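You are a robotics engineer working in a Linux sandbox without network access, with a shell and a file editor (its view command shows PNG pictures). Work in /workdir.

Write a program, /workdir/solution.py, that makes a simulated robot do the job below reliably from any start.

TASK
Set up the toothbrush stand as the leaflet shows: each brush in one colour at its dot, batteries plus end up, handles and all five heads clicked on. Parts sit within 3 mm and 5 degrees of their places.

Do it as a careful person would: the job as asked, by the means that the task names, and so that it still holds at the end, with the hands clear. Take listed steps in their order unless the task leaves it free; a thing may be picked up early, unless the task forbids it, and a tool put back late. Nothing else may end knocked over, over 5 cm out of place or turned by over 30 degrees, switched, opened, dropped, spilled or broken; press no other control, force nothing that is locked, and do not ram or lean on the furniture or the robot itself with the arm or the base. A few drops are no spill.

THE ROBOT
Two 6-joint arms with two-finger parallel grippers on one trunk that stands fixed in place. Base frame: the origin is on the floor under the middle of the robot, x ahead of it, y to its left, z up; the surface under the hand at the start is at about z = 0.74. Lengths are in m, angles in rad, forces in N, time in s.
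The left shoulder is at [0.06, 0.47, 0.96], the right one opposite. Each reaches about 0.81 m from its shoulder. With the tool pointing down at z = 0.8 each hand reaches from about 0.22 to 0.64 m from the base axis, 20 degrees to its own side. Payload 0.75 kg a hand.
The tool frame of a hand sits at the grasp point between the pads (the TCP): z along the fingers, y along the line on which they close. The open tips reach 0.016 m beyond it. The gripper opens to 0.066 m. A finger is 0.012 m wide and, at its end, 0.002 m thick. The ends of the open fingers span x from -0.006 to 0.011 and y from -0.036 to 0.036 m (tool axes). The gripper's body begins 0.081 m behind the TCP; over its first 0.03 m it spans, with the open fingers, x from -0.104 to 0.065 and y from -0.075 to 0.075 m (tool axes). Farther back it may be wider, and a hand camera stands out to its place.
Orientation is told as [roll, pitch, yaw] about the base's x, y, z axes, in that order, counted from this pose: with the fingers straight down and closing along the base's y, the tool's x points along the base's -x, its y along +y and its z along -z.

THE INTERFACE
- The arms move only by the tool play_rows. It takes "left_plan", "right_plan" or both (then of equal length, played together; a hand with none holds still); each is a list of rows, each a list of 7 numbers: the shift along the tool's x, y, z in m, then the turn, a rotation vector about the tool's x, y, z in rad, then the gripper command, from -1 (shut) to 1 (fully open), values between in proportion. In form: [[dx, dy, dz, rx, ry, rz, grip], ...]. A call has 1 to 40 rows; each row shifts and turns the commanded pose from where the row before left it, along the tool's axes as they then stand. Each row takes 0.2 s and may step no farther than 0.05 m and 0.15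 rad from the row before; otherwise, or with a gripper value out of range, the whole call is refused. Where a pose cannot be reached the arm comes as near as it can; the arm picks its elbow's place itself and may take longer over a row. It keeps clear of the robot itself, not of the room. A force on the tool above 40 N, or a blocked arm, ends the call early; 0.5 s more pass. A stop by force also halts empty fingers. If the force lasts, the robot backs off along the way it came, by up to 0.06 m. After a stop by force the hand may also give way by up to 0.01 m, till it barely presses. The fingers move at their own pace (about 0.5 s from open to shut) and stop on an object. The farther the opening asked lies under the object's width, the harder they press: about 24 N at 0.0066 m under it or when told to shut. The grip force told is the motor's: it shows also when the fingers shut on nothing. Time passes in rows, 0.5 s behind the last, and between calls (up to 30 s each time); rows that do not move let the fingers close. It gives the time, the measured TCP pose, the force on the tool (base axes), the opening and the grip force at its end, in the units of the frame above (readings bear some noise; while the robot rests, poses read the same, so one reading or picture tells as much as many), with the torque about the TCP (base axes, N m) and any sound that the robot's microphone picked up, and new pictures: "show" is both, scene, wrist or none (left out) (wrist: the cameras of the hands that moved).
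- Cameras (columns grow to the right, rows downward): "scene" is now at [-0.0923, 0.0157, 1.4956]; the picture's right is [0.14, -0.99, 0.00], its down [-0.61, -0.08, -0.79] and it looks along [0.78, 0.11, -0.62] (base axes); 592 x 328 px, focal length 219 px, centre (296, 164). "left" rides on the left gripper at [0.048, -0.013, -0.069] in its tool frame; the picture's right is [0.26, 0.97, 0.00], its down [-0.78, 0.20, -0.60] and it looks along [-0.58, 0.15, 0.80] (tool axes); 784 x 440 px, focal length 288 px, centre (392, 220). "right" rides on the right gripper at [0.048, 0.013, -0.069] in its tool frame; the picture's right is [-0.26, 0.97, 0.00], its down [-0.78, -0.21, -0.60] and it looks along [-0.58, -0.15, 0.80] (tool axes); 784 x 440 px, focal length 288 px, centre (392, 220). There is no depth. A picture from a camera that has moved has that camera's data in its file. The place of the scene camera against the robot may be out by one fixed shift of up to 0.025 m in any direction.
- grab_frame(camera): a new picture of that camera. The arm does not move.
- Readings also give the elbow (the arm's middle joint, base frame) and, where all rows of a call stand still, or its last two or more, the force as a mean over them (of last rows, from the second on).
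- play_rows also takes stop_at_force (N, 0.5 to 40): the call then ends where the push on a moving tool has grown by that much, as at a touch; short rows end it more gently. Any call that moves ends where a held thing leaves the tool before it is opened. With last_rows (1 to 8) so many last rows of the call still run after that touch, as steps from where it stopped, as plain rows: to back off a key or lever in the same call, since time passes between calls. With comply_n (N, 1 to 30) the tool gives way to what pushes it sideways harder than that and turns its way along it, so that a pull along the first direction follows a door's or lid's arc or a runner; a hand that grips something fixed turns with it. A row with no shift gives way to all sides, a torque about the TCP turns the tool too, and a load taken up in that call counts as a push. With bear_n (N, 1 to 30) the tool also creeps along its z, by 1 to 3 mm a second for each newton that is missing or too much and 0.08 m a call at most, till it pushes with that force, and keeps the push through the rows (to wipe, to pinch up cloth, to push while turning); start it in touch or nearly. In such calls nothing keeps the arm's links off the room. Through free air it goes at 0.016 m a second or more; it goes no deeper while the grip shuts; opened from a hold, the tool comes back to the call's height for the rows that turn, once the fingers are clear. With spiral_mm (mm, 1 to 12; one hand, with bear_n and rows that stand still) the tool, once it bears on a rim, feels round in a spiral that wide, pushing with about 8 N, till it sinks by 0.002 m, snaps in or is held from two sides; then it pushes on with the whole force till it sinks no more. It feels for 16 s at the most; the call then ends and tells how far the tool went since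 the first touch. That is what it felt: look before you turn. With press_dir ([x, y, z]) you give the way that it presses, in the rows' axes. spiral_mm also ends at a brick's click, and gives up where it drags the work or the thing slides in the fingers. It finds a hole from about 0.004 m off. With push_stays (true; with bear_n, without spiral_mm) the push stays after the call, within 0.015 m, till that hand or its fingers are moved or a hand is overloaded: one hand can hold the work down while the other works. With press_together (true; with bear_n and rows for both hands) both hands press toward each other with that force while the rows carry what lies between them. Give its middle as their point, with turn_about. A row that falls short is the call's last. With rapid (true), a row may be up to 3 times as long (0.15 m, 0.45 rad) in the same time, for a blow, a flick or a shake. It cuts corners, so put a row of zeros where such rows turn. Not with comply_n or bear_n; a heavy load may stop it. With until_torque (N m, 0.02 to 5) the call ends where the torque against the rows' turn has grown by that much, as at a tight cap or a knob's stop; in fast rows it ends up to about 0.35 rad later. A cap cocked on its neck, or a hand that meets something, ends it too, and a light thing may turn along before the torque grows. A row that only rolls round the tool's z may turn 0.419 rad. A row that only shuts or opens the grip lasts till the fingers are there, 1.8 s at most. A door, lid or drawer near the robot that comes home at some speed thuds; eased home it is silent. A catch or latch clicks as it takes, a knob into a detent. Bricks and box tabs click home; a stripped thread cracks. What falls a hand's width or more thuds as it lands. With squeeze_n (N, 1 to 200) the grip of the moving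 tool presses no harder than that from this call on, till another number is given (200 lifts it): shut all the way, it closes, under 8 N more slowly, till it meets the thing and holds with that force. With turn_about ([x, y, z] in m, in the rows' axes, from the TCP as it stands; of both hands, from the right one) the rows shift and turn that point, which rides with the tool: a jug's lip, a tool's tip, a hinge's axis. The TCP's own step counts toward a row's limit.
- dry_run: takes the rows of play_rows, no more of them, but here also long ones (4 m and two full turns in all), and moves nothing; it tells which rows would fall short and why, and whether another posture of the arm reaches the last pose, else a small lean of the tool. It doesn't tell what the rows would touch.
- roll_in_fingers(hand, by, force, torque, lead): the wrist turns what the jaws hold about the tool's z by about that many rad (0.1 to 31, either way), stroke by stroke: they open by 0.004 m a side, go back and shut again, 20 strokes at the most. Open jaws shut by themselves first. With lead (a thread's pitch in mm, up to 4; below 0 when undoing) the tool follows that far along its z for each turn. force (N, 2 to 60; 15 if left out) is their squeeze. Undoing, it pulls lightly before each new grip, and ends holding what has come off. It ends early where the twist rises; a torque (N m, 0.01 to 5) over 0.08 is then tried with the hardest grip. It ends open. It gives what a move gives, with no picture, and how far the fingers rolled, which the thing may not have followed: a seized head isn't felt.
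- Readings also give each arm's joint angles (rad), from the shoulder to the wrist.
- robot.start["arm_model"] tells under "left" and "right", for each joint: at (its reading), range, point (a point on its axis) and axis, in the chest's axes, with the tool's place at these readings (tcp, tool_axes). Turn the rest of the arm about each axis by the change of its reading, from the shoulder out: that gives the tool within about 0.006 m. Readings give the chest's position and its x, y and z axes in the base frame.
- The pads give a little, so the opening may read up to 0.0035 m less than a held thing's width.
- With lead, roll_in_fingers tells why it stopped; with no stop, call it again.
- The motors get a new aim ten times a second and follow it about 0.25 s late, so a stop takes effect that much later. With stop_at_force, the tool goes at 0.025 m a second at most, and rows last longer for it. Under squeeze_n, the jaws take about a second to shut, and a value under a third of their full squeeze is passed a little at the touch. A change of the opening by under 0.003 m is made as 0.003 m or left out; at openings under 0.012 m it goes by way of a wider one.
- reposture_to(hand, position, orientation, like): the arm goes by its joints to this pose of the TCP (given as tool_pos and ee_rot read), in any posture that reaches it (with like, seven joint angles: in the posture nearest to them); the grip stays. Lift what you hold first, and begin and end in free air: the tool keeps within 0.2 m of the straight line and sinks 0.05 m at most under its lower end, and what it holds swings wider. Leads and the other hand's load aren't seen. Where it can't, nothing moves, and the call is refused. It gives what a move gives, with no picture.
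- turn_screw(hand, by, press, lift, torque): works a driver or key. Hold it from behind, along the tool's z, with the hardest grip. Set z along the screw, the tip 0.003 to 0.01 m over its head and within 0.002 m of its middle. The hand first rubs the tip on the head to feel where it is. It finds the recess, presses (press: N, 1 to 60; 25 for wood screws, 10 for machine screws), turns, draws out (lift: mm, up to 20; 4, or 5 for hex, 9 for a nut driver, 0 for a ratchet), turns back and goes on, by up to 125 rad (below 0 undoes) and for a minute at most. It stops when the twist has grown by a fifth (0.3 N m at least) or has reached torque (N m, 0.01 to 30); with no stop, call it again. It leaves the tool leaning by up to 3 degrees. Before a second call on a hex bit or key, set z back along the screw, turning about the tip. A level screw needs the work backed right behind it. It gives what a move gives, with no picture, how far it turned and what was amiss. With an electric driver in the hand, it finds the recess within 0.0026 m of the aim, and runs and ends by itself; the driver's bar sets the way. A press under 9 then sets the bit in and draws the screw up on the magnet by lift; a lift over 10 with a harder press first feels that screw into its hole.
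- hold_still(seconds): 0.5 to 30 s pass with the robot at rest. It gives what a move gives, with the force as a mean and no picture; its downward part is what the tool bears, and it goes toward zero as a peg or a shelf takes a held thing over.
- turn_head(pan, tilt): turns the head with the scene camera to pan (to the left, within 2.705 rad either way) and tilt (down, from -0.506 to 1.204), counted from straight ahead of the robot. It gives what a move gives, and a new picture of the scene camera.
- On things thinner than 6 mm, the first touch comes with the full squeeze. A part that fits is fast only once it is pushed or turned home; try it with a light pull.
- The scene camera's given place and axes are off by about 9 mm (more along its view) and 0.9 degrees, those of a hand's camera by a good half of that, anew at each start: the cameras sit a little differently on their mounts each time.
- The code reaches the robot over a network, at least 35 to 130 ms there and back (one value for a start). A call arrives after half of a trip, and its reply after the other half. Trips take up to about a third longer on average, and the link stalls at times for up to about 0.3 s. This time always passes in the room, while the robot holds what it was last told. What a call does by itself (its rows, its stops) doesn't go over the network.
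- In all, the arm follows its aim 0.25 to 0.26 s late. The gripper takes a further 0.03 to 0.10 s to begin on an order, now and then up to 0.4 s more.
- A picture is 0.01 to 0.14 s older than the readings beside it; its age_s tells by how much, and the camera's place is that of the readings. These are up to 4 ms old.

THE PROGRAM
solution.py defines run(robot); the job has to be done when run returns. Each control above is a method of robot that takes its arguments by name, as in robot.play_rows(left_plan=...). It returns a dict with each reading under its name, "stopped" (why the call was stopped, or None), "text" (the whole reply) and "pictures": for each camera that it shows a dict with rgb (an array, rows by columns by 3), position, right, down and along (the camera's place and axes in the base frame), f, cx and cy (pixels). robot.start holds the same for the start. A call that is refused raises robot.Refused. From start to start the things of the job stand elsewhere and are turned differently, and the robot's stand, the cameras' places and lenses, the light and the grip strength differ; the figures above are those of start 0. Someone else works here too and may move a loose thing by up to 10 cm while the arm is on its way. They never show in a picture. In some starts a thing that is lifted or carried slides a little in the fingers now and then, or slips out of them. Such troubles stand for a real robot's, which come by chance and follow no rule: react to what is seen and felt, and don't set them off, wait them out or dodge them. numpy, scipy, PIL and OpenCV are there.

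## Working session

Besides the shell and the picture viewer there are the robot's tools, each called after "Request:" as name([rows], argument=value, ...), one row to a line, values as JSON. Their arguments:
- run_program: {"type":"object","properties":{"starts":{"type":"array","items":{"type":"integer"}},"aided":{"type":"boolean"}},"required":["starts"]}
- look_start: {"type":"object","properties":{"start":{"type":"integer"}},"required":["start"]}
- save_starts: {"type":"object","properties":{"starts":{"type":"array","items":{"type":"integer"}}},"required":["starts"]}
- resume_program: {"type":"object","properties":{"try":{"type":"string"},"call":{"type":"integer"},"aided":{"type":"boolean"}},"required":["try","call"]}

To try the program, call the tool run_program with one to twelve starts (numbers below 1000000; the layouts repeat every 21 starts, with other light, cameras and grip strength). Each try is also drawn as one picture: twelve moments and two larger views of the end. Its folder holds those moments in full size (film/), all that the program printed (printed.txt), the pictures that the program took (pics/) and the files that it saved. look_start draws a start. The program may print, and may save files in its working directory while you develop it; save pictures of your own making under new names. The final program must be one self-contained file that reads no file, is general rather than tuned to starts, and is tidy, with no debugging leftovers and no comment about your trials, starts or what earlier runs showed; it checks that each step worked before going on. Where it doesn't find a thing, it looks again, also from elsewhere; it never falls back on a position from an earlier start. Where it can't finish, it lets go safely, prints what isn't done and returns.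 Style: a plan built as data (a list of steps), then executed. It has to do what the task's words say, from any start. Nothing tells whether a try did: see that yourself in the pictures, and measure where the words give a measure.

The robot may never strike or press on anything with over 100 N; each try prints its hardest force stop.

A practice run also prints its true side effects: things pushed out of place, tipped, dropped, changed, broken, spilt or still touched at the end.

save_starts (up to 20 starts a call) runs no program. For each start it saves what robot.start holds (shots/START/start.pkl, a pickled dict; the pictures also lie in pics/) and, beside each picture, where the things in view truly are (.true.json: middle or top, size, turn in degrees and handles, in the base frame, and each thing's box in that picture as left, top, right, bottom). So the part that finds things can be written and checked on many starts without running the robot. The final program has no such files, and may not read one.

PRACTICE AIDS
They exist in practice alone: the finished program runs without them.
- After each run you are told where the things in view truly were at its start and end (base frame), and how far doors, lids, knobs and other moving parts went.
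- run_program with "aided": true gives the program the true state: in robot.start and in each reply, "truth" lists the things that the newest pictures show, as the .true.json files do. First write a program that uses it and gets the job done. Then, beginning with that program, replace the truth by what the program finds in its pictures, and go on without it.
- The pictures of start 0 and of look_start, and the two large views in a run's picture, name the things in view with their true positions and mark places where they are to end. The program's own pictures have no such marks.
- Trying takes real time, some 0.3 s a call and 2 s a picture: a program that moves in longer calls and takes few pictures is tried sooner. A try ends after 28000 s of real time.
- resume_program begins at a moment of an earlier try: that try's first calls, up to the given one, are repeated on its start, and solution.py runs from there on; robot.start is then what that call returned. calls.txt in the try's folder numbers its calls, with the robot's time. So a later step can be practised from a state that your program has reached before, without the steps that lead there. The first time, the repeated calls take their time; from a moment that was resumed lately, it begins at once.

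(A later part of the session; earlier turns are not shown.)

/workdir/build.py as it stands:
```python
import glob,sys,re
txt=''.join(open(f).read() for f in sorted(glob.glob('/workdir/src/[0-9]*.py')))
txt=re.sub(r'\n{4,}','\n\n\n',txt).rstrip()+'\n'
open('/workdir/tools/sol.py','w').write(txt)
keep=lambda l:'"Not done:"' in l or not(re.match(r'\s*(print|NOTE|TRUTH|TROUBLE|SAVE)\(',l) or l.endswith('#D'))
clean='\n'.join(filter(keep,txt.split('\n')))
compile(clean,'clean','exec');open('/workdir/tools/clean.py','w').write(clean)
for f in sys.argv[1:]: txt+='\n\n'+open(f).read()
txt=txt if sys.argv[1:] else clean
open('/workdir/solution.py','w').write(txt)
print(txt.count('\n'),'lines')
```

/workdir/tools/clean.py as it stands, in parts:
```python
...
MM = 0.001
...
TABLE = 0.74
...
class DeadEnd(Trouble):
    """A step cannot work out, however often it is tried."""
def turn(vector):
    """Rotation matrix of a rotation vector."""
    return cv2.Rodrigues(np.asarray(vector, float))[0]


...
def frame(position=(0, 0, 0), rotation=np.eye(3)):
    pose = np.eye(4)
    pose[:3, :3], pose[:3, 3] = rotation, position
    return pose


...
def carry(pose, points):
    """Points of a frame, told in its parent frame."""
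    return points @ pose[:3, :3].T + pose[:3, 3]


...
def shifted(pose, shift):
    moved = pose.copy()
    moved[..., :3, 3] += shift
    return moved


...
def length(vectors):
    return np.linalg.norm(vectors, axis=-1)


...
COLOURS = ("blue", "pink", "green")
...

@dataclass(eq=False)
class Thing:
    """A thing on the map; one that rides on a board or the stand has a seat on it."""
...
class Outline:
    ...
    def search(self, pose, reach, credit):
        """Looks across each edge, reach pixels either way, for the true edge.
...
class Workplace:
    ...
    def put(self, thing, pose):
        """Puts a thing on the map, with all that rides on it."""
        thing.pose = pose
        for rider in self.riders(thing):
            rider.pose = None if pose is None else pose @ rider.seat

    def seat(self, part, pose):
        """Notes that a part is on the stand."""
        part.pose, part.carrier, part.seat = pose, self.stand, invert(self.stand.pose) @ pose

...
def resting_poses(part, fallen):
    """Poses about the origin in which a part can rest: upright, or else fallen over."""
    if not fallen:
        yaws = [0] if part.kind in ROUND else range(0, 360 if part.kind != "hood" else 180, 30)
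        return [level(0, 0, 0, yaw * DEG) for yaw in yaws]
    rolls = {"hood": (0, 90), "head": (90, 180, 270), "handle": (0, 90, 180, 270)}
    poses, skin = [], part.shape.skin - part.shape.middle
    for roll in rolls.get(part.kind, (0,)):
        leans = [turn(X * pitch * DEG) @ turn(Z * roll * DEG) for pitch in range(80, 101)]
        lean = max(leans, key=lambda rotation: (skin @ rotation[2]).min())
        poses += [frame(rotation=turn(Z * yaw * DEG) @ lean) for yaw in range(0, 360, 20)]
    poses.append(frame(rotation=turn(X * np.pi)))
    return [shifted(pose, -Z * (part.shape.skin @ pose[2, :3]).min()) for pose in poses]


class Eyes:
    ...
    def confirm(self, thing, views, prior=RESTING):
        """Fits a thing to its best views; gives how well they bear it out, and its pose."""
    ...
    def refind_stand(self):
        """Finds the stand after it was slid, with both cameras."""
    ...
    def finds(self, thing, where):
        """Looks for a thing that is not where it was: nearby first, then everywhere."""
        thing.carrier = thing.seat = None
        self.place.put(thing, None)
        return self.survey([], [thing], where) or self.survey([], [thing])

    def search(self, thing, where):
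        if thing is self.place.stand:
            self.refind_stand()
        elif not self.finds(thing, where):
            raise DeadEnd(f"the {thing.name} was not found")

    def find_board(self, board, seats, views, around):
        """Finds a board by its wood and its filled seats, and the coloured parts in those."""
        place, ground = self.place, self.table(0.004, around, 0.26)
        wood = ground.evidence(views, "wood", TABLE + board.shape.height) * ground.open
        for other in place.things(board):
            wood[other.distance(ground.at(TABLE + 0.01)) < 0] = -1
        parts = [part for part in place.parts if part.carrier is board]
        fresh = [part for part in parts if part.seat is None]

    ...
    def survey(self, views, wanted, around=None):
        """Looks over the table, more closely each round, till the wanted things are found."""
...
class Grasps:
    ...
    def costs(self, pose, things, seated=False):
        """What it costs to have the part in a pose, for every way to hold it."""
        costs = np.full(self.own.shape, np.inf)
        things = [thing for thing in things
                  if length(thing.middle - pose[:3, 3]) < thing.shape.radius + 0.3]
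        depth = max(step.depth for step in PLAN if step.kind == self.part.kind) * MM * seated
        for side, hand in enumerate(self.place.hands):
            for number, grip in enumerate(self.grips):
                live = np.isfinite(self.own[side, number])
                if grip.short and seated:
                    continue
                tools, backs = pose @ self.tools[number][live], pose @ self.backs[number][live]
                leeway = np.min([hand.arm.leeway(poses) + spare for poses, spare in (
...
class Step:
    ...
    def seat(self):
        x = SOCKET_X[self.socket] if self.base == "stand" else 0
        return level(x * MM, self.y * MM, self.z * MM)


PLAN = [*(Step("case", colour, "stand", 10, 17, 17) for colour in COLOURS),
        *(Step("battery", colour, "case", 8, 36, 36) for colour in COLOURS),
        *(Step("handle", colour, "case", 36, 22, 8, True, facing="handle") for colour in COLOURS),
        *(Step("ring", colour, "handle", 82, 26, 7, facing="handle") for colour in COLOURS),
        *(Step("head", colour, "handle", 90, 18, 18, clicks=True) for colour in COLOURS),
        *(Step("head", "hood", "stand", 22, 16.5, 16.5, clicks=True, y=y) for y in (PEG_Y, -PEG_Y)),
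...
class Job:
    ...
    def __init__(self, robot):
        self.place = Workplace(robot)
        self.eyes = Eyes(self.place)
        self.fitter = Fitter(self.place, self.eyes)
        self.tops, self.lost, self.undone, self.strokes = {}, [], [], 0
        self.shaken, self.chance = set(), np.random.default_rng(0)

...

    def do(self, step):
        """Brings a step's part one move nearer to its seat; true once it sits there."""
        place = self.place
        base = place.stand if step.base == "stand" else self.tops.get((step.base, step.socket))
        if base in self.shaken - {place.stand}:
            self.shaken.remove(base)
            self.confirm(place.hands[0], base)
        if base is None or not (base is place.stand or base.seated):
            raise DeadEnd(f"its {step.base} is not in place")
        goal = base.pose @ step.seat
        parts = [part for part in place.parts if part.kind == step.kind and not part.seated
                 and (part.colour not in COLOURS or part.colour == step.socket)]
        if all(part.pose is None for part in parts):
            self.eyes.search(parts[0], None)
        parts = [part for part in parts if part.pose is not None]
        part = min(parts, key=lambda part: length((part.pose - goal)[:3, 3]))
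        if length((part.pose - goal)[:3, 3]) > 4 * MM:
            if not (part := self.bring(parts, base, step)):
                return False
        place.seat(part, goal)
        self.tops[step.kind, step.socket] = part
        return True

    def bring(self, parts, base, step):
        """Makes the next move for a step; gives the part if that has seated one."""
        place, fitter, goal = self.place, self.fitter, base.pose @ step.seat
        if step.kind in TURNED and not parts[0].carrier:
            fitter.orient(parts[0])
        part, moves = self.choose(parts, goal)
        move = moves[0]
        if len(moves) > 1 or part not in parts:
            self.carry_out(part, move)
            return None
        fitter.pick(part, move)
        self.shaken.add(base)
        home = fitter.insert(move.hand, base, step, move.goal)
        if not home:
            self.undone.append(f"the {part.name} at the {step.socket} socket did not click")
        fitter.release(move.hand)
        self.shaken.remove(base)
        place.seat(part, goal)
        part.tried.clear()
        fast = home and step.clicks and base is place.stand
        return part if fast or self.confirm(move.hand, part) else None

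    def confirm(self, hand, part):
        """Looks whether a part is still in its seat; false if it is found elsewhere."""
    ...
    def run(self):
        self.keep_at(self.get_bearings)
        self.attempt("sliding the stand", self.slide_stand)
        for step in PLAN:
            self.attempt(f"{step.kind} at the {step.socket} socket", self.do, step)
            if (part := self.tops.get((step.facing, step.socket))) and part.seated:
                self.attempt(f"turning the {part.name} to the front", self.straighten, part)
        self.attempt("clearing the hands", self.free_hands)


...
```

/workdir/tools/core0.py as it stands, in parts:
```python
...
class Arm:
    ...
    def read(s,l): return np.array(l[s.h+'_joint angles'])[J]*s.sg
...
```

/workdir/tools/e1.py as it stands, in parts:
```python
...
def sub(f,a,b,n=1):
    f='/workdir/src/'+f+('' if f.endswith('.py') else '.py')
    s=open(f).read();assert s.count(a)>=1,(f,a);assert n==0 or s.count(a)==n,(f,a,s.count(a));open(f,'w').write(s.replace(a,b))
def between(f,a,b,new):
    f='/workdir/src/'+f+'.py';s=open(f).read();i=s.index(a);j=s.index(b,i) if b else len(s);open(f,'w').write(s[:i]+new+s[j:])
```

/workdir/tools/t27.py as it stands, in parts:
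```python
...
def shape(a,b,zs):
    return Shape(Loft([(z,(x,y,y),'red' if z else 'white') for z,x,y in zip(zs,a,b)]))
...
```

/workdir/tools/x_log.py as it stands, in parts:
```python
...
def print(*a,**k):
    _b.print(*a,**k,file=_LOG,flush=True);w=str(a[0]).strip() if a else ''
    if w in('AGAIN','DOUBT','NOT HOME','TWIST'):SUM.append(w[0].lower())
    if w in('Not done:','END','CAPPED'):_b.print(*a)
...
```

```bash
cd /workdir; cat src/60_world.py; sed -n 1,300p src/80_work.py
```

```text
# ------------------------------------------------------------ the workplace

CRUISE = 0.135
# Mean and spread of the changes to the joints with which a way round things is sought.
DETOUR = ([0, -0.15, 0, 0, 0, 0], [0.12, 0.1, 0.12, 0, 0.12, 0])


def kit():
    parts = []
    for colour in COLOURS:
        parts += [Thing(f"{colour} case", "case", case_shape(colour), colour),
                  Thing(f"{colour} handle", "handle", handle_shape(colour), colour),
                  Thing(f"{colour} ring", "ring", ring_shape(colour), colour)]
    parts += [Thing("tube", "tube", TUBE, "red"), Thing("cup", "cup", CUP, "yellow"),
              Thing("hood", "hood", HOOD, "clear")]
    parts += [Thing("battery", "battery", BATTERY, "red") for _ in range(3)]
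    return parts + [Thing("head", "head", HEAD, "grey") for _ in range(5)]


class Workplace:
    """What stands where, and how the hands get about in it."""

    def __init__(self, robot):
        self.robot = robot
        self.hands = [Hand(robot, "left"), Hand(robot, "right")]
        self.stand = Thing("stand", "stand", STAND, "white")
        self.leaflet = Thing("leaflet", "leaflet", LEAFLET, "white")
        self.handle_board = Thing("handle board", "board", HANDLE_BOARD, "wood")
        self.peg_board = Thing("peg board", "board", PEG_BOARD, "wood")
        self.fixtures = [self.stand, self.leaflet, self.handle_board, self.peg_board]
        self.parts = kit()
        for part in self.parts:
            part.carrier = {"handle": self.handle_board, "ring": self.peg_board,
                            "head": self.peg_board}.get(part.kind)
        for head, peg in zip(self.parts[-len(HEAD_PEGS):], HEAD_PEGS):
            head.seat = peg

    def riders(self, carrier):
        return [part for part in self.parts if part.carrier is carrier and part.seat is not None]

    def put(self, thing, pose):
        """Puts a thing on the map, with all that rides on it."""
        thing.pose = pose
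        for rider in self.riders(thing):
            rider.pose = None if pose is None else pose @ rider.seat

    def seat(self, part, pose):
        """Notes that a part is on the stand."""
        part.pose, part.carrier, part.seat = pose, self.stand, invert(self.stand.pose) @ pose

    def things(self, *without):
        """Everything whose place is known and that no hand holds."""
        without = [*without, *(hand.load for hand in self.hands)]
        return [thing for thing in self.fixtures + self.parts
                if thing.pose is not None and thing not in without]

    @staticmethod
    def clearance(tools, balls, things, table=True):
        """For each tool pose, the least gap (up to 3 cm) from balls in its frame."""
        centres = tools[:, :3, :3] @ balls[:, :3].T + tools[:, :3, 3:]
        centres, radii = centres.swapaxes(0, 1).reshape(3, -1), np.tile(balls[:, 3], len(tools))
        gaps = centres[2] - (TABLE if table else 0)
        for thing in things:
            skin, near = carry(thing.pose, thing.shape.skin).T, slice(None)
            for axis in (2, 1, 0):
                low, high = skin[axis].min(), skin[axis].max()
                close = np.abs(centres[axis, near] - (low + high) / 2) - radii[near]
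                close = np.flatnonzero(close < (high - low) / 2 + 0.03)
                near = close if axis == 2 else near[close]
            if len(near):
                gaps[near] = np.minimum(gaps[near], thing.distance(centres[:, near].T))
        return np.minimum((gaps - radii).reshape(len(tools), len(balls)).min(1), 0.03)

    @staticmethod
    def bulk(hand):
        """Balls for a hand's gripper and for what it holds."""
        balls = gripper_balls(hand.opening)
        if hand.load:
            skin = carry(hand.hold, hand.load.shape.skin[::5])
            balls = np.vstack([balls, np.c_[skin, np.zeros(len(skin))]])
        return balls

    @staticmethod
    def ascent(hand, tool, rise):
        """Joint angles straight up from a tool pose, as far as the arm reaches."""
        tools = np.array([shifted(tool, Z * z) for z in np.linspace(0, max(rise, 0), 12)])
        leeway = hand.arm.leeway(tools)
        reached = np.logical_and.accumulate(leeway >= min(leeway[0], -0.05))
        return hand.arm.within(hand.arm.joints(tools[reached]))

    def route(self, hand, tool, detours=150):
        """Joint paths up, across and down to a pose: the plainest that keep clear of things.

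        Gives by how much they keep the gap that is wanted, and the paths.
        """
        ends, balls, things = np.array([hand.goal, tool]), self.bulk(hand), self.things()
        tight = self.clearance(ends, balls, things) - MM
        lowest = [(carry(end, balls[:, :3])[:, 2] - balls[:, 3]).min() for end in ends]
        short = length(ends[0, :3, 3] - ends[1, :3, 3]) < 0.03
        heights = np.arange(TABLE + (0 if short else CRUISE), TABLE + 0.34, 0.02)
        chance, best = np.random.default_rng(0), (-np.inf, None)
        for number, height in enumerate([*heights, *chance.choice(heights, detours)]):
            up, down = (self.ascent(hand, end, height - low) for end, low in zip(ends, lowest))
            corners = [up[-1], down[-1]]
            if number >= len(heights):
                corners[1:1] = hand.arm.within(corners + chance.normal(*DETOUR, (2, 6)), 0.04)
            across = np.vstack([np.linspace(a, b, int(np.abs(b - a).max() / 0.04) + 2)
                                for a, b in zip(corners, corners[1:])])
            tools = np.array([hand.arm.tool(joints) for joints in across])
            away = length(tools[:, None, :3, 3] - ends[:, :3, 3])
            margin = np.min(self.clearance(tools, balls, things)
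                            - np.minimum((tight + 0.3 * away).min(1), 0.022))
            if margin > best[0]:
                best = margin, (up, across, down[::-1])
            if margin > 0:
                break
        print(" DETOUR", number, round(best[0] / MM, 1)) if number >= len(heights) else None
        return best

    def partner(self, hand):
        return self.hands[1 - self.hands.index(hand)]

    def elbow_room(self, hand, path):
        """The least gap to the other arm along a joint path."""
        theirs = self.partner(hand).limbs(self.partner(hand).joints)
        return min((cdist(ours[:, :3], theirs[:, :3]) - ours[:, 3:] - theirs[:, 3]).min()
                   for ours in map(hand.limbs, path))

    @staticmethod
    def follow(hand, margin, paths):
        paces = (GENTLE, FAST if margin > 0 else GENTLE, GENTLE)
        hand.play([command for path, pace in zip(paths, paces)
                   for command in hand.commands(path, pace)])

    def travel(self, hand, tool):
        """Moves a hand through free air, with the other one out of the way."""
        self.park(self.partner(hand))
        if hand.astray:
            self.park(hand)
        margin, paths = self.route(hand, tool)
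        if margin < -0.014:
            raise Trouble(f"the {hand.side} hand has no free way")
        self.follow(hand, margin, paths)

    def park(self, hand, directly=False):
        if not hand.parked:
            rest = tool_pose((0.33, 0.55 * hand.arm.sign, 1.04), 0.3 * hand.arm.sign, 0)
            for _ in range(0 if directly else 3):
                with contextlib.suppress(OutOfReach):
                    self.follow(hand, *self.route(hand, rest))
                    break
            hand.reposture(hand.arm.joints(rest))
            hand.parked = True

    def viewpoints(self, hand, point, distances, floor=TABLE + 0.16, swings=range(-90, 91, 15),
                   tilts=range(-12, 37, 12)):
        """Free tool poses from which the camera sees a point below the fingertips."""
        bearing = np.arctan2(*(point - hand.arm.shoulder)[1::-1])
        sight = turn(Y * -15 * DEG) @ Z
        tools = np.array([tool_pose(point, bearing + swing * DEG, tilt * DEG)
                          @ frame(-hand.mount[:3, 3] - distance * sight)
                          for distance in distances for swing in swings for tilt in tilts])
        tools = tools[(hand.arm.leeway(tools) > 0.05) & (tools[:, 2, 3] > floor)]
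        return tools[self.clearance(tools, gripper_balls(FULL_OPEN), self.things()) > 0.029]

    def look_from(self, hand, tool):
        with contextlib.suppress(OutOfReach):
            self.travel(hand, tool)
        hand.jaw = hand.jaw if hand.load else FULL_OPEN
        hand.play([hand.command] * 2)
        return hand.look()



# ------------------------------------------------------------ handling parts

HOVER = 4 * MM
LEAD = 2.5 * MM
STALLED = 4.5 * MM
# Offsets of the aim, in mm along the tool's x and y, for one try after another.
AIMS = [(0, 0)] * 4 + [(1, 0), (-1, 0), (0, 1), (0, -1)]
# How high a part may seem to be (mm) when it is home, where its height hardly shows.
HOME = {"tube": 5}
# The parts that the other hand's camera watches going in, even at the first try.
SPOTTED = ("ring", "head", "hood", "tube", "cup")
# The parts whose turn about their axis hardly shows from close by.
FACED = ("handle", "head", "tube")
# Those of them whose turn is checked from in front.
TURNED = ("handle", "tube")


class Lost(Trouble):
    """A thing is not where the map has it."""

    def __init__(self, thing, where):
        super().__init__(f"the {thing.name} is not where it was")
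        self.thing, self.where = thing, where


def steadied(prior, pose, axis, spread):
    """A prior that also holds the turn about one of a pose's axes to a spread (degrees)."""
    return prior + np.outer(*[np.r_[0, 0, 0, pose[:3, axis]] / (spread * DEG)] * 2)


def variance(shift):
    """The covariance of a pose that is unsure by a shift."""
    return np.outer(*[np.r_[shift, 0, 0, 0]] * 2)


def straightened(pose, point):
    """The pose set upright about one of its own points."""
    straight = level(0, 0, 0, yaw_of(pose))
    return shifted(straight, carry(pose, point) - carry(straight, point))


def guesses(pose, spread, way):
    """Poses and reaches (pixels) to start fits from, for a doubt (mm) mostly along a way."""
    return [(pose, 4), (pose, 2 * spread + 3), (pose, 4 * spread + 4),
            *((shifted(pose, unit(way) * sign * spread * MM), spread + 4) for sign in (-1, 1))]


def swung(pose, point, rotation):
    """The pose turned about a point, by a rotation vector."""
    return frame(point, turn(rotation)) @ shifted(pose, -point)


def in_the_fingers(part, tool, looseness=1):
    """The prior for a part that is pinched, and so turns about the pinch."""
    lever = np.eye(6)
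    lever[:3, 3:] = np.cross(np.eye(3), part.pose[:3, 3] - carry(tool, PINCH)).T
    tilts = (2.5, 4, 2.5) if part.kind == "head" else (1.2, 4, 1.5)
    prior = lever.T @ doubt((2, 1, 2.5), tilts, tool) @ lever / looseness ** 2
    return steadied(prior, part.pose, 2, 0.03) if part.kind in FACED else prior


def slips(part, pose, tool, swings):
    """Poses into which a pinched part may have slid, or else swung."""
    along, pinch = pose[:3, 2], carry(tool, PINCH)
    turns = [np.cross(tool[:3, 1], along) * angle for angle in (-6, 6)]
    turns += [tool[:3, 1] * angle for angle in (-24, -12, 12, 24) if swings]
    turns += [along * angle for angle in (-24, -12, 12, 24) if part.kind == "hood"]
    return [*(shifted(pose, along * shift * MM) for shift in (-14, -7, 0, 7)),
            *(swung(pose, pinch, rotation * DEG) for rotation in turns)]


def height_over(hand, home):
    return hand.tool[2, 3] - home[2, 3]


def misplacement(hand, home):
    """The step that takes the held part to where a tool pose would have it."""
    return step_between(hand.tool @ hand.hold, home @ hand.hold)


class Fitter:
    """The skills of one pick and one placement."""

    def __init__(self, place, eyes):
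        self.place, self.eyes = place, eyes
        self.base = self.seat = self.spotter = None
        self.clear_height = 0

    def sight(self, part, view, spread, facing=False):
        """Puts a part on the map where a close view shows it."""
        place, board = self.place, part.carrier
        twist = 0.1 if (board or part.kind in FACED) and not facing else 6
        if board and spread > 1.5:
            found = track(board, view, doubt(spread, (0.4, 0.4, 2)),
                          guesses(board.pose, spread, view.eye - part.middle),
                          place.things(board), place.riders(board))
            NOTE("board", board, view, found, step_between(board.pose, found.pose))
            if found.match < 0.4:
                raise Lost(board, board.middle)
            place.put(board, straightened(found.pose, part.seat[:3, 3]))
            spread = 1.2
        prior = doubt(spread, (0.7, 0.7, twist) if part.upright else 4)
        found = track(part, view, prior, guesses(part.pose, spread, view.eye - part.middle),
                      place.things(part))
        NOTE("pre", part, view, found, step_between(part.pose, found.pose))
        outlined = bare_edges(part.at(found.pose), view, place.things(part)).match > 0.66
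        if found.count < 15 or found.merit(part) < (0.2 if outlined else 0.33):
            raise Lost(part, part.middle)
        pose = found.pose
        if part.kind in ROUND:
            pose = pose @ level(0, 0, 0, yaw_of(invert(pose) @ part.pose))
        part.pose = straightened(pose, part.shape.middle) if part.upright else pose

    def face(self, part):
        """A view of a handle's button or the tube's crimp, if a hand can get one."""
        place, front, options = self.place, -part.pose[:3, 1], []
        height, ways = (0.055, [front]) if part.kind == "handle" else (0.09, [Z + front, Z - front])
        point = carry(part.pose, Z * height)
        for hand in place.hands:
            for tool in place.viewpoints(hand, point, (0.16, 0.19, 0.23), TABLE + 0.09,
                                         tilts=range(0, 49, 12)):
                eye = (tool @ hand.mount)[:3, 3]
                angle = min(angle_between(eye - point, way) for way in ways)
                if angle < 65 * DEG and not hidden(point + AROUND, eye, place.things(part)).any():
                    cost = angle + 3 * length(eye - point) + 0.3 * hand.parked
                    options.append((cost, hand, tool))
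        return place.look_from(*min(options, key=lambda one: one[0])[1:]) if options else None

    def orient(self, part):
        """Makes sure of how a loose handle or the tube is turned."""
        if view := self.face(part):
            self.sight(part, view, 6, facing=True)
            if part.kind == "tube":
                self.eyes.read_tube(part, [view])
                print(" inks", part.inks)

    def skew(self, part):
        """By how much a handle or the tube is turned in its seat."""
        if not (view := self.face(part)):
            return 0
        self.see_stand(view, 4)
        found, home = self.see_seated(view, part, (1.5, 1.5, 1), 8), view.hand.drift @ part.pose
        if part.kind == "tube":
            found = track(Thing("crimp", "tube", CRIMP, "red", home), view, doubt(3, (0.2, 0.2, 8)),
                          [(home, 4), (home, 8), (found.pose, 4)])
        print(" SKEW", part.name, round(yaw_of(invert(home) @ found.pose) / DEG, 1), round(found.match, 2))
        return yaw_of(invert(home) @ found.pose) if found.match > 0.45 else 0

    def roomy(self, width, tool, part):
        """The jaws' opening for going round a part: wide, as far as its neighbours allow."""
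        tools = np.array([tool @ frame(-Z * back) for back in (0, 0.015, 0.03)])
        openings = np.minimum(width + 2 * JAW_MARGIN + np.array([8, 4, 0]) * MM, FULL_OPEN)
        return next((opening for opening in openings if self.place.clearance(
            tools, gripper_balls(opening), self.place.things(part)).min() > 5 * MM), openings[-1])

    def reach_for(self, part, move):
        """Brings the open fingers round a part, steering by camera."""
        place, hand = self.place, move.hand
        back = stand_off(part.shape, move.grasp)
        hand.jaw = FULL_OPEN
        place.travel(hand, part.pose @ move.grasp @ back @ frame(-Z * 0.006))
        for spread in (6, 2, 2):
            tool, expected = part.pose @ move.grasp, part.middle
            hand.settle(tool @ back, tool[:3, 2], 1.5 * MM, tries=2)
            self.sight(part, hand.look(), spread)
            if length(part.middle - expected) < 4 * MM:
                break
        tool = part.pose @ move.grasp
        hand.set_jaw(self.roomy(move.width, tool, part))
        hand.slide(tool @ frame(-Z * 0.008), 0.008)
        hand.learn(0.7)
        for tolerance in (1.6, 2, 2.5, 3):
            hand.slide(part.pose @ move.grasp, SLOW)
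            hand.learn(0.7)
            self.sight(part, hand.look(), 1.5)
            miss = localise(hand.tool, (part.pose @ move.grasp)[:3, 3])
            print(" at", miss / MM)
            if np.all(np.abs(miss) < np.array([1, 1.25, 1]) * tolerance * MM):
                return
        raise Trouble(f"the fingers did not get round the {part.name}")

    def pinch(self, part, move):
        hand = move.hand
        part.tried.append(move)
        self.reach_for(part, move)
        hold = invert(hand.tool) @ part.pose
        before = hand.tool  #D
        hand.set_jaw(0, SQUEEZE.get(part.kind, 200))
        print(" grip", (step_between(before, hand.tool) * 1e3).round(1), round(hand.opening / MM, 1), hand.reply[hand.side + "_finger_force"])
        if not 0.5 * move.width < hand.opening < move.width + 5 * MM:
            hand.set_jaw(move.width + 2 * JAW_MARGIN)
            raise Trouble(f"the fingers missed the {part.name}")
        hand.load, hand.width, hand.drift = part, hand.opening, np.eye(4)
        if part.kind == "hood":
            skew = wrap(yaw_of(move.grasp) - np.pi / 2, np.pi)
            hold = swung(hold, PINCH, skew * hold[:3, 2])
        hand.grip = hand.hold = shifted(hold, -Y * carry(hold, Z * move.grip.height * MM)[1])
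        part.carrier, part.seat, self.clear_height = None, None, 0

    def pick(self, part, move):
        hand = move.hand
        self.pinch(part, move)
        hand.slide(shifted(hand.goal, Z * 0.02), SLOW)
        print(" lift", hand.reply[hand.side + "_wrist_force"], step_between(hand.goal, hand.tool)[:3] / MM)
        hand.slide(shifted(hand.goal, Z * 0.02))
        if self.see_load(hand, hand.look(), 5).match < 0.2:
            raise Trouble(f"the {part.name} is held badly")

    def rises(self, hand):
        """Lifts a hand's load clear of any seat that it is in; false if it is fast there."""
        start = hand.tool[2, 3]
        with contextlib.suppress(Stopped):
            hand.slide(shifted(hand.goal, Z * 0.022), SLOW)
        if hand.tool[2, 3] - start < 0.006 and hand.goal[2, 3] - start > 0.012:
            return False
        with contextlib.suppress(Stopped):
            hand.slide(shifted(hand.goal, Z * max(self.clear_height - hand.goal[2, 3], 0)), SLOW)
        return True

    @staticmethod
    def feel_load(hand):
        if hand.opening < 0.3 * hand.width:
            part, hand.load = hand.load, None
            part.pose = None
            raise Lost(part, carry(hand.tool, PINCH))

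    def around(self, hand, *without):
        """The things on the map, as a hand's last view of the stand puts them."""
        return [thing.at(hand.drift @ thing.pose) for thing in self.place.things(*without)]

    def see_load(self, hand, view, spread):
        """Fits the held part, which tells how it lies in the fingers."""
        self.feel_load(hand)
        part = hand.load.at(view.tool @ hand.grip)
        found = track(part, view, in_the_fingers(part, view.tool),
                      guesses(view.tool @ hand.hold, spread, Z), self.around(hand))
        NOTE("held", part, view, found, step_between(hand.hold, invert(view.tool) @ found.pose))
        found = self.see_slip(hand, [view], [found.pose]) or found
        if found.match > 0.25:
            hand.hold = invert(view.tool) @ found.pose
        return found

    def see_slip(self, hand, views, poses):
        """A far better fit of the held part than its poses in some views, if it has slid."""
        part, tool, others = hand.load, views[0].tool, self.around(hand)
        before = [bare_edges(part.at(pose), view, others) for view, pose in zip(views, poses)]
        if min(edges.match for edges in before) > 0.62:
            return None
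        swings = len(views) > 1 or part.kind != "head"
        trials = map(part.at, slips(part, poses[0], tool, swings))
        best = max((fit(trial, views, in_the_fingers(trial, tool, 2.5), 10, others)
                    for trial in trials), key=lambda found: found.agreed.sum())
        after = [bare_edges(part.at(best.pose), view, others) for view in views]
        NOTE("slip", part, views[0], best, step_between(poses[0], best.pose))
        print("   edges", [(round(e.match, 2), e.count) for e in before + after])
        if min(edges.match for edges in after) > 0.66 and any(
                new.agreed.sum() > 1.3 * old.agreed.sum() + 5 for old, new in zip(before, after)):
            print("SLIPPED")
            hand.grip = invert(tool) @ best.pose
            return best
        return None

    def see_stand(self, view, spread, more=()):
        """Notes by how much a view shows the stand off the map."""
        stand, hand = self.place.stand, view.hand
        found = track(stand, view, doubt(2, 0.15), guesses(hand.drift @ stand.pose, spread, Z),
                      [*self.around(hand, stand), *more])
        NOTE("stand", stand, view, found, step_between(stand.pose, found.pose))
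        if found.match < 0.4 and found.count > 40:
            raise Lost(stand, stand.middle)
        hand.drift = found.pose @ invert(stand.pose)

    def see_seated(self, view, part, spread, twist=0.1, more=()):
        """Fits a part on the stand, with its ring, in a view whose drift is known."""
        trial, others = part.at(view.hand.drift @ part.pose), self.around(view.hand, part)
        rings = [other for other in others if other.kind == "ring" and other.seated
                 and part.kind == "handle" and other.colour == part.colour]
        prior = doubt(spread, (0.7, 0.7, twist))
        starts = guesses(trial.pose, max(spread), Z)
        found = track(trial, view, prior, starts, [*others, *more], rings)  #D
        NOTE("base", part, view, found, step_between(trial.pose, found.pose))
        return found  #D
        return track(trial, view, prior, starts, [*others, *more], rings)

    def see_seat(self, view, spread, held):
        """The pose that the held part is to get, as a view shows it."""
        self.see_stand(view, spread, [held])
        if self.base is self.place.stand:
            return view.hand.drift @ self.base.pose @ self.seat
        spread = (1, 1, 0.4) if view.hand.load else (1.5, 1.5, 2)
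        return self.see_seated(view, self.base, spread, more=[held]).pose @ self.seat

    def post_spotter(self, hand, point):
        """Sends the free hand to where its camera sees a point from another side."""
        place, other = self.place, self.place.partner(hand)
        tools = place.viewpoints(other, point, (0.17, 0.2, 0.24, 0.29), TABLE + 0.06,
                                 tilts=range(24, 61, 12))
        rays = (tools @ other.mount)[:, :3, 3] - point
```

```bash
cd /workdir; sed -n 300,561p src/80_work.py
```

```text
        rays = (tools @ other.mount)[:, :3, 3] - point
        crossing = length(np.cross(unit(rays), unit((hand.tool @ hand.mount)[:3, 3] - point)))
        costs = 3 * length(rays) - crossing + 0.5 * ramp(unit(rays)[:, 2], 0.6, 0.85)
        things = place.things(self.base, place.stand)
        for number in np.argsort(costs)[:60]:
            if crossing[number] < 0.5 or hidden(point + AROUND, point + rays[number], things).any():
                continue
            margin, paths = place.route(other, tools[number], detours=0)
            if margin > 0 and place.elbow_room(other, np.vstack(paths)) > 0.055:
                other.jaw, other.drift, self.spotter = FULL_OPEN, np.eye(4), other
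                place.follow(other, margin, paths)
                other.play([other.command] * 2)
                print(" spotter", rays[number] * 1e3, round(crossing[number], 2))
                return

    def cross_check(self, hand, view, found, target, spread):
        """Mends the held part's place along the camera's line of sight, by the other camera.

        Only how far to the side that camera sees the part counts, not how high.
        """
        side, held = self.spotter.look(), hand.load.at(view.tool @ hand.hold)
        across = self.spotter.drift @ invert(hand.drift)
        side.hide_gripper(across @ view.tool, view.opening)
        across = self.see_seat(side, spread, held.at(across @ held.pose)) @ invert(target)
        side.pose, sight = invert(across) @ side.pose, unit(view.eye - held.pose[:3, 3])
        noise = np.linalg.inv(doubt(0.3, 0.7)) + variance(2 * MM * sight)
        prior = loosened(found.information + in_the_fingers(held, view.tool), noise)
        if held.kind in FACED:
            prior = steadied(prior, held.pose, 2, 0.02)
        loose = loosened(prior, variance(2.5 * MM * Z))
        seen = track(held, side, loose, guesses(held.pose, 2.5, sight), self.around(hand))
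        step = np.linalg.solve(prior, loose @ step_between(held.pose, seen.pose))
        NOTE("side", held, side, seen, step)
        if seen.count < 14:
            return
        if slipped := self.see_slip(hand, [view, side], [held.pose, seen.pose]):
            hand.hold = invert(view.tool) @ slipped.pose
        elif seen.match > 0.4:
            hand.hold = invert(view.tool) @ nudged(held.pose, step)

    def aim(self, hand, spread):
        """Looks, and gives the tool's pose that has the held part in its seat."""
        view = hand.look()
        found = self.see_load(hand, view, spread)
        target = self.see_seat(view, spread, hand.load.at(view.tool @ hand.hold))
        if self.spotter:
            self.cross_check(hand, view, found, target, max(spread, 3))
        held = hand.load.at(view.tool @ hand.hold)
        if held.kind in ROUND:
            target = target @ level(0, 0, 0, yaw_of(invert(target) @ held.pose))
        miss = step_between(held.pose, target)  #D
        print(" miss", (miss[:3] / MM).round(2), (miss[3:] / DEG).round(1))
        return target @ invert(hand.hold)

    @staticmethod
    def lower(hand, home, height, stride):
        """Goes down a tool pose's upright line to a height, or till it stalls."""
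        next_height = hand.goal[2, 3] - home[2, 3]
        while next_height > height + 0.1 * MM:
            next_height = max(height, next_height - stride)
            hand.slide(shifted(home, Z * next_height), CREEP)
            behind = hand.tool[2, 3] - hand.goal[2, 3]
            print(f"   {next_height / MM:.0f}:{(hand.tool[2, 3] - home[2, 3]) / MM:.1f}({hand.reply[hand.side + '_wrist_force'][2]:.0f})", ((hand.tool - home)[:2, 3] / MM).round(1), end="")
            if behind > STALLED:
                return False
            if behind < 0.5 * STALLED and stride > 0.004:
                hand.learn(0.5)
        return True

    def line_up(self, hand, home, height, offset):
        """Holds the part at a height over its seat, till a look shows it in line."""
        for number in range(4):
            gap = self.place.clearance(home[None], gripper_balls(hand.width), self.around(hand))[0]
            if hand.arm.leeway(home) < -0.1 or gap < -5 * MM:
                raise Trouble(f"the {hand.load.name} has slid too far in the fingers")
            hand.settle(shifted(home, Z * height + offset), tolerance=0.6 * MM, tries=4)
            home = self.aim(hand, 2)
            miss = misplacement(hand, shifted(home, offset))
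            if length(miss[:2]) < (0.7 + 0.2 * number) * MM and length(miss[3:]) < 1.5 * DEG:
                break
        return home

    @staticmethod
    def press(hand, home, floor, force, strongest):
        """Feeds the part down its line, harder whenever it sticks.

        Ends at a click, at the floor or past the strongest force; true in the first two cases.
        """
        while "snap" not in hand.sounds and (height := height_over(hand, home)) > floor:
            if force > strongest or length((hand.tool - home)[:2, 3]) > 8 * MM:
                return False
            try:
                hand.push(shifted(home, Z * (height - LEAD)), -Z * force)
            except Stopped:
                print("STOPPED")
                return "snap" in hand.sounds
            print(f"   {force}N:{height_over(hand, home) / MM:.1f}({hand.reply[hand.side + '_wrist_force'][2]:.0f})", ((hand.tool - home)[:2, 3] / MM).round(1), round(yaw_of(hand.tool @ invert(home)) / DEG, 1), hand.sounds, end="")
            force += (2 if force < 8 else 4) * (height - height_over(hand, home) < MM)
        return True

    def enter(self, hand, home, step, offset):
        """Takes the lined-up part gently into the mouth of its fit.

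        Gives the tool's home as last seen, and whether the part went in.
        """
        depth, entry = step.depth * MM, step.entry * MM
        if depth > entry:
            if not self.lower(hand, shifted(home, offset), entry + HOVER,
                              max(0.005, (depth - entry) / 4)):
                return home, False
            home = self.aim(hand, 1.5)
            if step.kind == "hood":
                home = self.line_up(hand, home, entry + HOVER, offset)
        hand.sounds, inside = "", entry - max(4 * MM, entry / 6)
        self.lower(hand, shifted(home, offset), inside - MM, 0.004)
        print()
        home = self.aim(hand, 1.5)
        miss = misplacement(hand, home)
        print(" ENTRY", step.kind, (miss[:2] / MM).round(1), round((height_over(hand, home) - entry) / MM, 1))
        if height_over(hand, home) > inside + 1.5 * MM and length(miss[:2]) > 1.5 * MM:
            return home, False
        if height_over(hand, home) > inside:
            if not self.press(hand, home, inside, 0, 8 if step.clicks else 4):
                return home, False
        return home, length(miss[:2]) < 4 * MM

    def drive_home(self, hand, home, step):
        """Pushes the part all the way into its seat; gives its home and whether it got there."""
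        for strongest in (8, 12, 20):
            if step.clicks:
                self.press(hand, home, -5 * MM, 2, 32)
            elif self.press(hand, home, 2 * MM, 0, strongest):
                self.press(hand, home, -4 * MM, 4, 4)
            print()
            hand.relax()
            home = self.aim(hand, 2)
            miss = misplacement(hand, home)
            if length(miss[:2]) > 3 * MM or length(miss[3:5]) > 6 * DEG:
                break
            if "snap" in hand.sounds if step.clicks else -miss[2] < HOME.get(step.kind, 2) * MM:
                return home, True
            print("NOT HOME")
            if -miss[2] > max(0.7 * step.entry * MM, 8 * MM):
                break
        return home, "snap" in hand.sounds and step.clicks

    def square_up(self, hand, home):
        """Turns a seated part about its axis till it faces the front."""
        for _ in range(3):
            yaw = misplacement(hand, home)[5]
            if hand.load.kind in ROUND or abs(yaw) < 1.3 * DEG:
                return
            hand.slide(swung(hand.tool, (hand.tool @ hand.hold)[:3, 3], Z * yaw), CREEP)
            home = self.aim(hand, 1.5)

    def insert(self, hand, base, step, goal):
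        """Steers the held part into its seat, trying again where it jams.

        False if it is in, but would not click.
        """
        self.base, self.seat, self.spotter = base, invert(base.pose) @ goal, None
        home, hand.drift, hover = goal @ invert(hand.hold), np.eye(4), step.depth * MM + HOVER
        self.place.travel(hand, shifted(home, Z * (hover + 0.015)))
        self.clear_height = home[2, 3] + hover + HOVER
        hand.settle(shifted(home, Z * (hover + 0.008)), tolerance=3 * MM, tries=2)
        home = self.aim(hand, 5)
        for number, (x, y) in enumerate(AIMS):
            if number == (step.kind not in SPOTTED):
                self.post_spotter(hand, carry(goal, Z * step.entry * MM))
                home = self.aim(hand, 5)
            offset = home[:3, :2] @ [x, y] * [MM, MM, 0]
            home, done = self.enter(hand, self.line_up(hand, home, hover, offset), step, offset)
            if done:
                home, done = self.drive_home(hand, home, step)
                if done or (step.clicks and length(misplacement(hand, home)[:3]) < 4 * MM):
                    self.square_up(hand, home)
                    return done
            print("AGAIN")
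            hand.relax()
            hand.slide(shifted(hand.goal, Z * max(hover - height_over(hand, home), HOVER)), SLOW)
            home = self.aim(hand, 2)
        raise Trouble(f"the {hand.load.name} did not go in")

    def twist(self, part, move):
        """Turns a part in its seat to the move's goal."""
        hand, part.carrier = move.hand, None
        try:
            self.pinch(part, move)
            turned = swung(hand.tool, part.pose[:3, 3], step_between(part.pose, move.goal)[5] * Z)
            hand.slide(turned, CREEP)
            hand.learn(1)
            hand.slide(turned, CREEP)
        finally:
            if hand.load:
                self.release(hand)
            self.place.seat(part, move.goal)

    def set_down(self, hand, goal):
        """Lowers the held part till the table bears it, and lets go."""
        self.place.travel(hand, shifted(goal @ invert(hand.hold), Z * 0.025))
        self.see_load(hand, hand.look(), 4)
        home, part = goal @ invert(hand.hold), hand.load
        hand.settle(shifted(home, Z * 0.008), tolerance=2 * MM)
        self.lower(hand, home, -0.015, 0.002)
        print()
        hand.relax()
        self.release(hand)
        if part.upright:
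            part.pose = level(*part.pose[:3, 3], yaw_of(part.pose))

    @staticmethod
    def release(hand):
        part, back = hand.load, stand_off(hand.load.shape, invert(hand.hold))
        part.pose, hand.load = hand.tool @ hand.hold, None
        hand.set_jaw(hand.width + 2 * JAW_MARGIN)
        hand.slide(hand.goal @ back, 0.008)

    def sits(self, part, view):
        """Tells whether a view shows a part in its seat."""
        self.see_stand(view, 2)
        found = self.see_seated(view, part, (2, 2, 2))
        miss = part.at(found.pose).middle - carry(view.hand.drift, part.middle)
        print(" sits", part.name, round(found.match, 2), round(found.merit(part), 2), miss / MM)
        across = np.cross(miss, unit(view.eye - part.middle))
        return found.merit(part) > 0.35 and length(across) < 3 * MM and length(miss) < 5 * MM

    def stayed(self, hand, part):
        """Tells whether a part stayed in its seat when the fingers left it."""
        if not hand.parked and self.sits(part, hand.look()):
            return True
        print("DOUBT")
        for looker in (hand, self.place.partner(hand)):
            tools = self.place.viewpoints(looker, part.middle, (0.18, 0.22, 0.26))
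            if any(self.sits(part, self.place.look_from(looker, tool))
                   for tool in tools[::len(tools) // 2 + 1]):
                return True
        return False

    def pull_stand(self, hand, grasp, wall, poses):
        """Pinches a wall of the stand and pulls it through some poses."""
        place, width = self.place, wall[3] * MM
        hand.jaw, hand.drift = width + 2 * WALL_MARGIN, np.eye(4)
        place.travel(hand, shifted(poses[0] @ grasp, Z * 0.03))
        hand.settle(shifted(poses[0] @ grasp, Z * 0.02), tries=1)
        self.see_stand(hand.look(), 5)
        tool = hand.drift @ poses[0] @ grasp
        hand.settle(shifted(tool, Z * 0.012))
        if self.lower(hand, tool, 0, 0.004):
            hand.set_jaw(0)
        print(" pinch", hand.opening, (hand.tool - tool)[:3, 3] * 1e3)
        if abs(hand.opening - width) > 0.005:
            raise Trouble("the fingers missed the stand")
        offset = tool[:3, 3] - (poses[0] @ grasp)[:3, 3]
        try:
            hand.haul([hand.arm.joints(shifted(pose @ grasp, offset)) for pose in poses[1:]])
            print(" dragged", hand.opening, step_between(hand.goal, hand.tool) * 1e3, hand.reply[hand.side + "_wrist_force"])
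        finally:
            hand.relax()
            end = hand.tool @ invert(grasp)
            place.put(place.stand, level(*end[:2, 3], TABLE, yaw_of(end)))
            hand.set_jaw(width + WALL_MARGIN)
            hand.slide(shifted(hand.goal, Z * 0.04), 0.008)
```

```bash
cd /workdir; cp -r src src_034; grep -n "class Thing" -A32 src/20_shapes.py; grep -n "finds(\|\.search(" src/*.py; cat > /tmp/e_35.py <<'EOF'
exec(open('/workdir/tools/e1.py').read())
J='/workdir/src/90_job.py'; E='/workdir/src/65_eyes.py'; G='/workdir/src/70_grasps.py'
import inspect
print(inspect.signature(sub))
EOF
cat tools/e1.py
```

```text
160:class Thing:
161-    """A thing on the map; one that rides on a board or the stand has a seat on it."""
162-    name: str
163-    kind: str
164-    shape: Shape
165-    colour: str
166-    pose: np.ndarray = None
167-    carrier: "Thing" = None
168-    seat: np.ndarray = None
169-    tried: list = field(default_factory=list)
170-
171-    def at(self, pose):
172-        """The same thing in another pose."""
173-        return replace(self, pose=pose)
174-
175-    @property
176-    def seated(self):
177-        return self.carrier is not None and self.carrier.kind == "stand"
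178-
179-    @property
180-    def upright(self):
181-        return self.pose[2, 2] > np.cos(12 * DEG)
182-
183-    @property
184-    def middle(self):
185-        return carry(self.pose, self.shape.middle)
186-
187-    def distance(self, points):
188-        return self.shape.distance(localise(self.pose, points))
189-
src/40_vision.py:255:            outline.search(trial.pose, reach, credit)
src/65_eyes.py:200:    def finds(self, thing, where):
src/65_eyes.py:209:        elif not self.finds(thing, where):
src/90_job.py:42:            self.eyes.search(part, part.middle)
src/90_job.py:122:                    self.eyes.search(self.lost[-1].thing, self.lost.pop().where)
src/90_job.py:149:        self.eyes.search(self.lost.pop().thing, None)
src/90_job.py:166:            self.eyes.search(parts[0], None)
src/90_job.py:204:            if not self.eyes.finds(part, part.middle):
import re
def sub(f,a,b,n=1):
    f='/workdir/src/'+f+('' if f.endswith('.py') else '.py')
    s=open(f).read();assert s.count(a)>=1,(f,a);assert n==0 or s.count(a)==n,(f,a,s.count(a));open(f,'w').write(s.replace(a,b))
def between(f,a,b,new):
    f='/workdir/src/'+f+'.py';s=open(f).read();i=s.index(a);j=s.index(b,i) if b else len(s);open(f,'w').write(s[:i]+new+s[j:])
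```

```bash
cd /workdir; grep -n "tops" tools/x_log.py tools/dbg.py tools/t18.py 2>/dev/null; cat > /tmp/e_35.py <<'EOF'
exec(open('/workdir/tools/e1.py').read())
sub('75_plan', '@dataclass\nclass Step:', '@dataclass(frozen=True)\nclass Step:')
between('65_eyes', '    def finds(self, thing, where):', '    def find_board(', '''    def search(self, thing, where):
        """Looks for a thing that is not where it was, first nearby; true if it is found."""
        if thing is self.place.stand:
            self.refind_stand()
            return True
        thing.carrier = thing.seat = None
        self.place.put(thing, None)
        return self.survey([], [thing], where) or self.survey([], [thing])

''')
sub('65_eyes', '''    poses.append(frame(rotation=turn(X * np.pi)))
''', '''    if part.kind != "ring":
        poses.append(frame(rotation=turn(X * np.pi)))
''')
sub('70_grasps', '''        costs = np.full(self.own.shape, np.inf)
        things = [''', '''        costs = np.full(self.own.shape, np.inf)
        pose = shifted(pose, Z * max(TABLE - carry(pose, self.part.shape.skin)[:, 2].min(), 0))
        things = [''')
sub('90_job', 'self.tops, self.lost, self.undone, self.strokes = {}, [], [], 0', 'self.fitted, self.lost, self.undone, self.strokes = {}, [], [], 0')
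sub('90_job', 'self.eyes.finds(', 'self.eyes.search(')
between('90_job', '    def do(self, step):', '    def bring(', '''    def fitted_at(self, kind, socket):
        """The part of a kind that has been put into a socket, if any."""
        return next((part for step, part in self.fitted.items()
                     if (step.kind, step.socket) == (kind, socket)), None)

    def do(self, step):
        """Brings a step's part one move nearer to its seat; true once it sits there."""
        place = self.place
        base = place.stand if step.base == "stand" else self.fitted_at(step.base, step.socket)
        if base in self.shaken - {place.stand}:
            self.shaken.remove(base)
            self.confirm(place.hands[0], base)
        done = {other: part for other, part in self.fitted.items() if part.seated}
        if any(other.socket == step.socket and other not in done
               for other in PLAN[:PLAN.index(step)]):
            raise DeadEnd("what comes before it is not in place")
        goal = base.pose @ step.seat
        parts = [part for part in place.parts
                 if part.kind == step.kind and part not in done.values()
                 and (part.colour not in COLOURS or part.colour == step.socket)]
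        if all(part.pose is None for part in parts) and not self.eyes.search(parts[0], None):
            raise DeadEnd("it was not found")
        parts = [part for part in parts if part.pose is not None]
        part = min(parts, key=lambda part: length((part.pose - goal)[:3, 3]))
        if length((part.pose - goal)[:3, 3]) > 4 * MM:
            if not (part := self.bring(parts, base, step)):
                return False
        place.seat(part, goal)
        self.fitted[step] = part
        return True

''')
sub('90_job', 'self.tops.get((step.facing, step.socket))', 'self.fitted_at(step.facing, step.socket)')
EOF
python /tmp/e_35.py; sed -n 155,160p src/20_shapes.py; python build.py; awk 'length>100' tools/clean.py; python -c "import solution; print(len(solution.PLAN), len(set(solution.PLAN)))"; python -m pyflakes solution.py 2>/dev/null; diff tools/clean_034.py solution.py
```

```text
def ring_shape(colour):
    return Shape(Loft([(0, 10.8, colour), (8, 10.8, colour)]))


@dataclass(eq=False)
class Thing:
2795 lines
20 20
1305c1305,1306
<     poses.append(frame(rotation=turn(X * np.pi)))
---
>     if part.kind != "ring":
>         poses.append(frame(rotation=turn(X * np.pi)))
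1476,1481d1476
<     def finds(self, thing, where):
<         """Looks for a thing that is not where it was: nearby first, then everywhere."""
<         thing.carrier = thing.seat = None
<         self.place.put(thing, None)
<         return self.survey([], [thing], where) or self.survey([], [thing])
< 
1482a1478
>         """Looks for a thing that is not where it was, first nearby; true if it is found."""
1485,1486c1481,1484
<         elif not self.finds(thing, where):
<             raise DeadEnd(f"the {thing.name} was not found")
---
>             return True
>         thing.carrier = thing.seat = None
>         self.place.put(thing, None)
>         return self.survey([], [thing], where) or self.survey([], [thing])
1753a1752
>         pose = shifted(pose, Z * max(TABLE - carry(pose, self.part.shape.skin)[:, 2].min(), 0))
1814c1813
< @dataclass
---
> @dataclass(frozen=True)
2546c2545
<         self.tops, self.lost, self.undone, self.strokes = {}, [], [], 0
---
>         self.fitted, self.lost, self.undone, self.strokes = {}, [], [], 0
2683a2683,2687
>     def fitted_at(self, kind, socket):
>         """The part of a kind that has been put into a socket, if any."""
>         return next((part for step, part in self.fitted.items()
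>                      if (step.kind, step.socket) == (kind, socket)), None)
> 
2687c2691
<         base = place.stand if step.base == "stand" else self.tops.get((step.base, step.socket))
---
>         base = place.stand if step.base == "stand" else self.fitted_at(step.base, step.socket)
2691,2692c2695,2698
<         if base is None or not (base is place.stand or base.seated):
<             raise DeadEnd(f"its {step.base} is not in place")
---
>         done = {other: part for other, part in self.fitted.items() if part.seated}
>         if any(other.socket == step.socket and other not in done
>                for other in PLAN[:PLAN.index(step)]):
>             raise DeadEnd("what comes before it is not in place")
2694c2700,2701
<         parts = [part for part in place.parts if part.kind == step.kind and not part.seated
---
>         parts = [part for part in place.parts
>                  if part.kind == step.kind and part not in done.values()
2696,2697c2703,2704
<         if all(part.pose is None for part in parts):
<             self.eyes.search(parts[0], None)
---
>         if all(part.pose is None for part in parts) and not self.eyes.search(parts[0], None):
>             raise DeadEnd("it was not found")
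2704c2711
<         self.tops[step.kind, step.socket] = part
---
>         self.fitted[step] = part
2733c2740
<             if not self.eyes.finds(part, part.middle):
---
>             if not self.eyes.search(part, part.middle):
2776c2783
<             if (part := self.tops.get((step.facing, step.socket))) and part.seated:
---
>             if (part := self.fitted_at(step.facing, step.socket)) and part.seated:
```

```bash
cd /workdir; cp solution.py tools/clean_035.py; cp -r src src_035; grep -n "print(\|NOTE\|TRUTH\|TROUBLE\|SAVE\|#D" solution.py
```

```text
2795:        print("Not done:", line)
```

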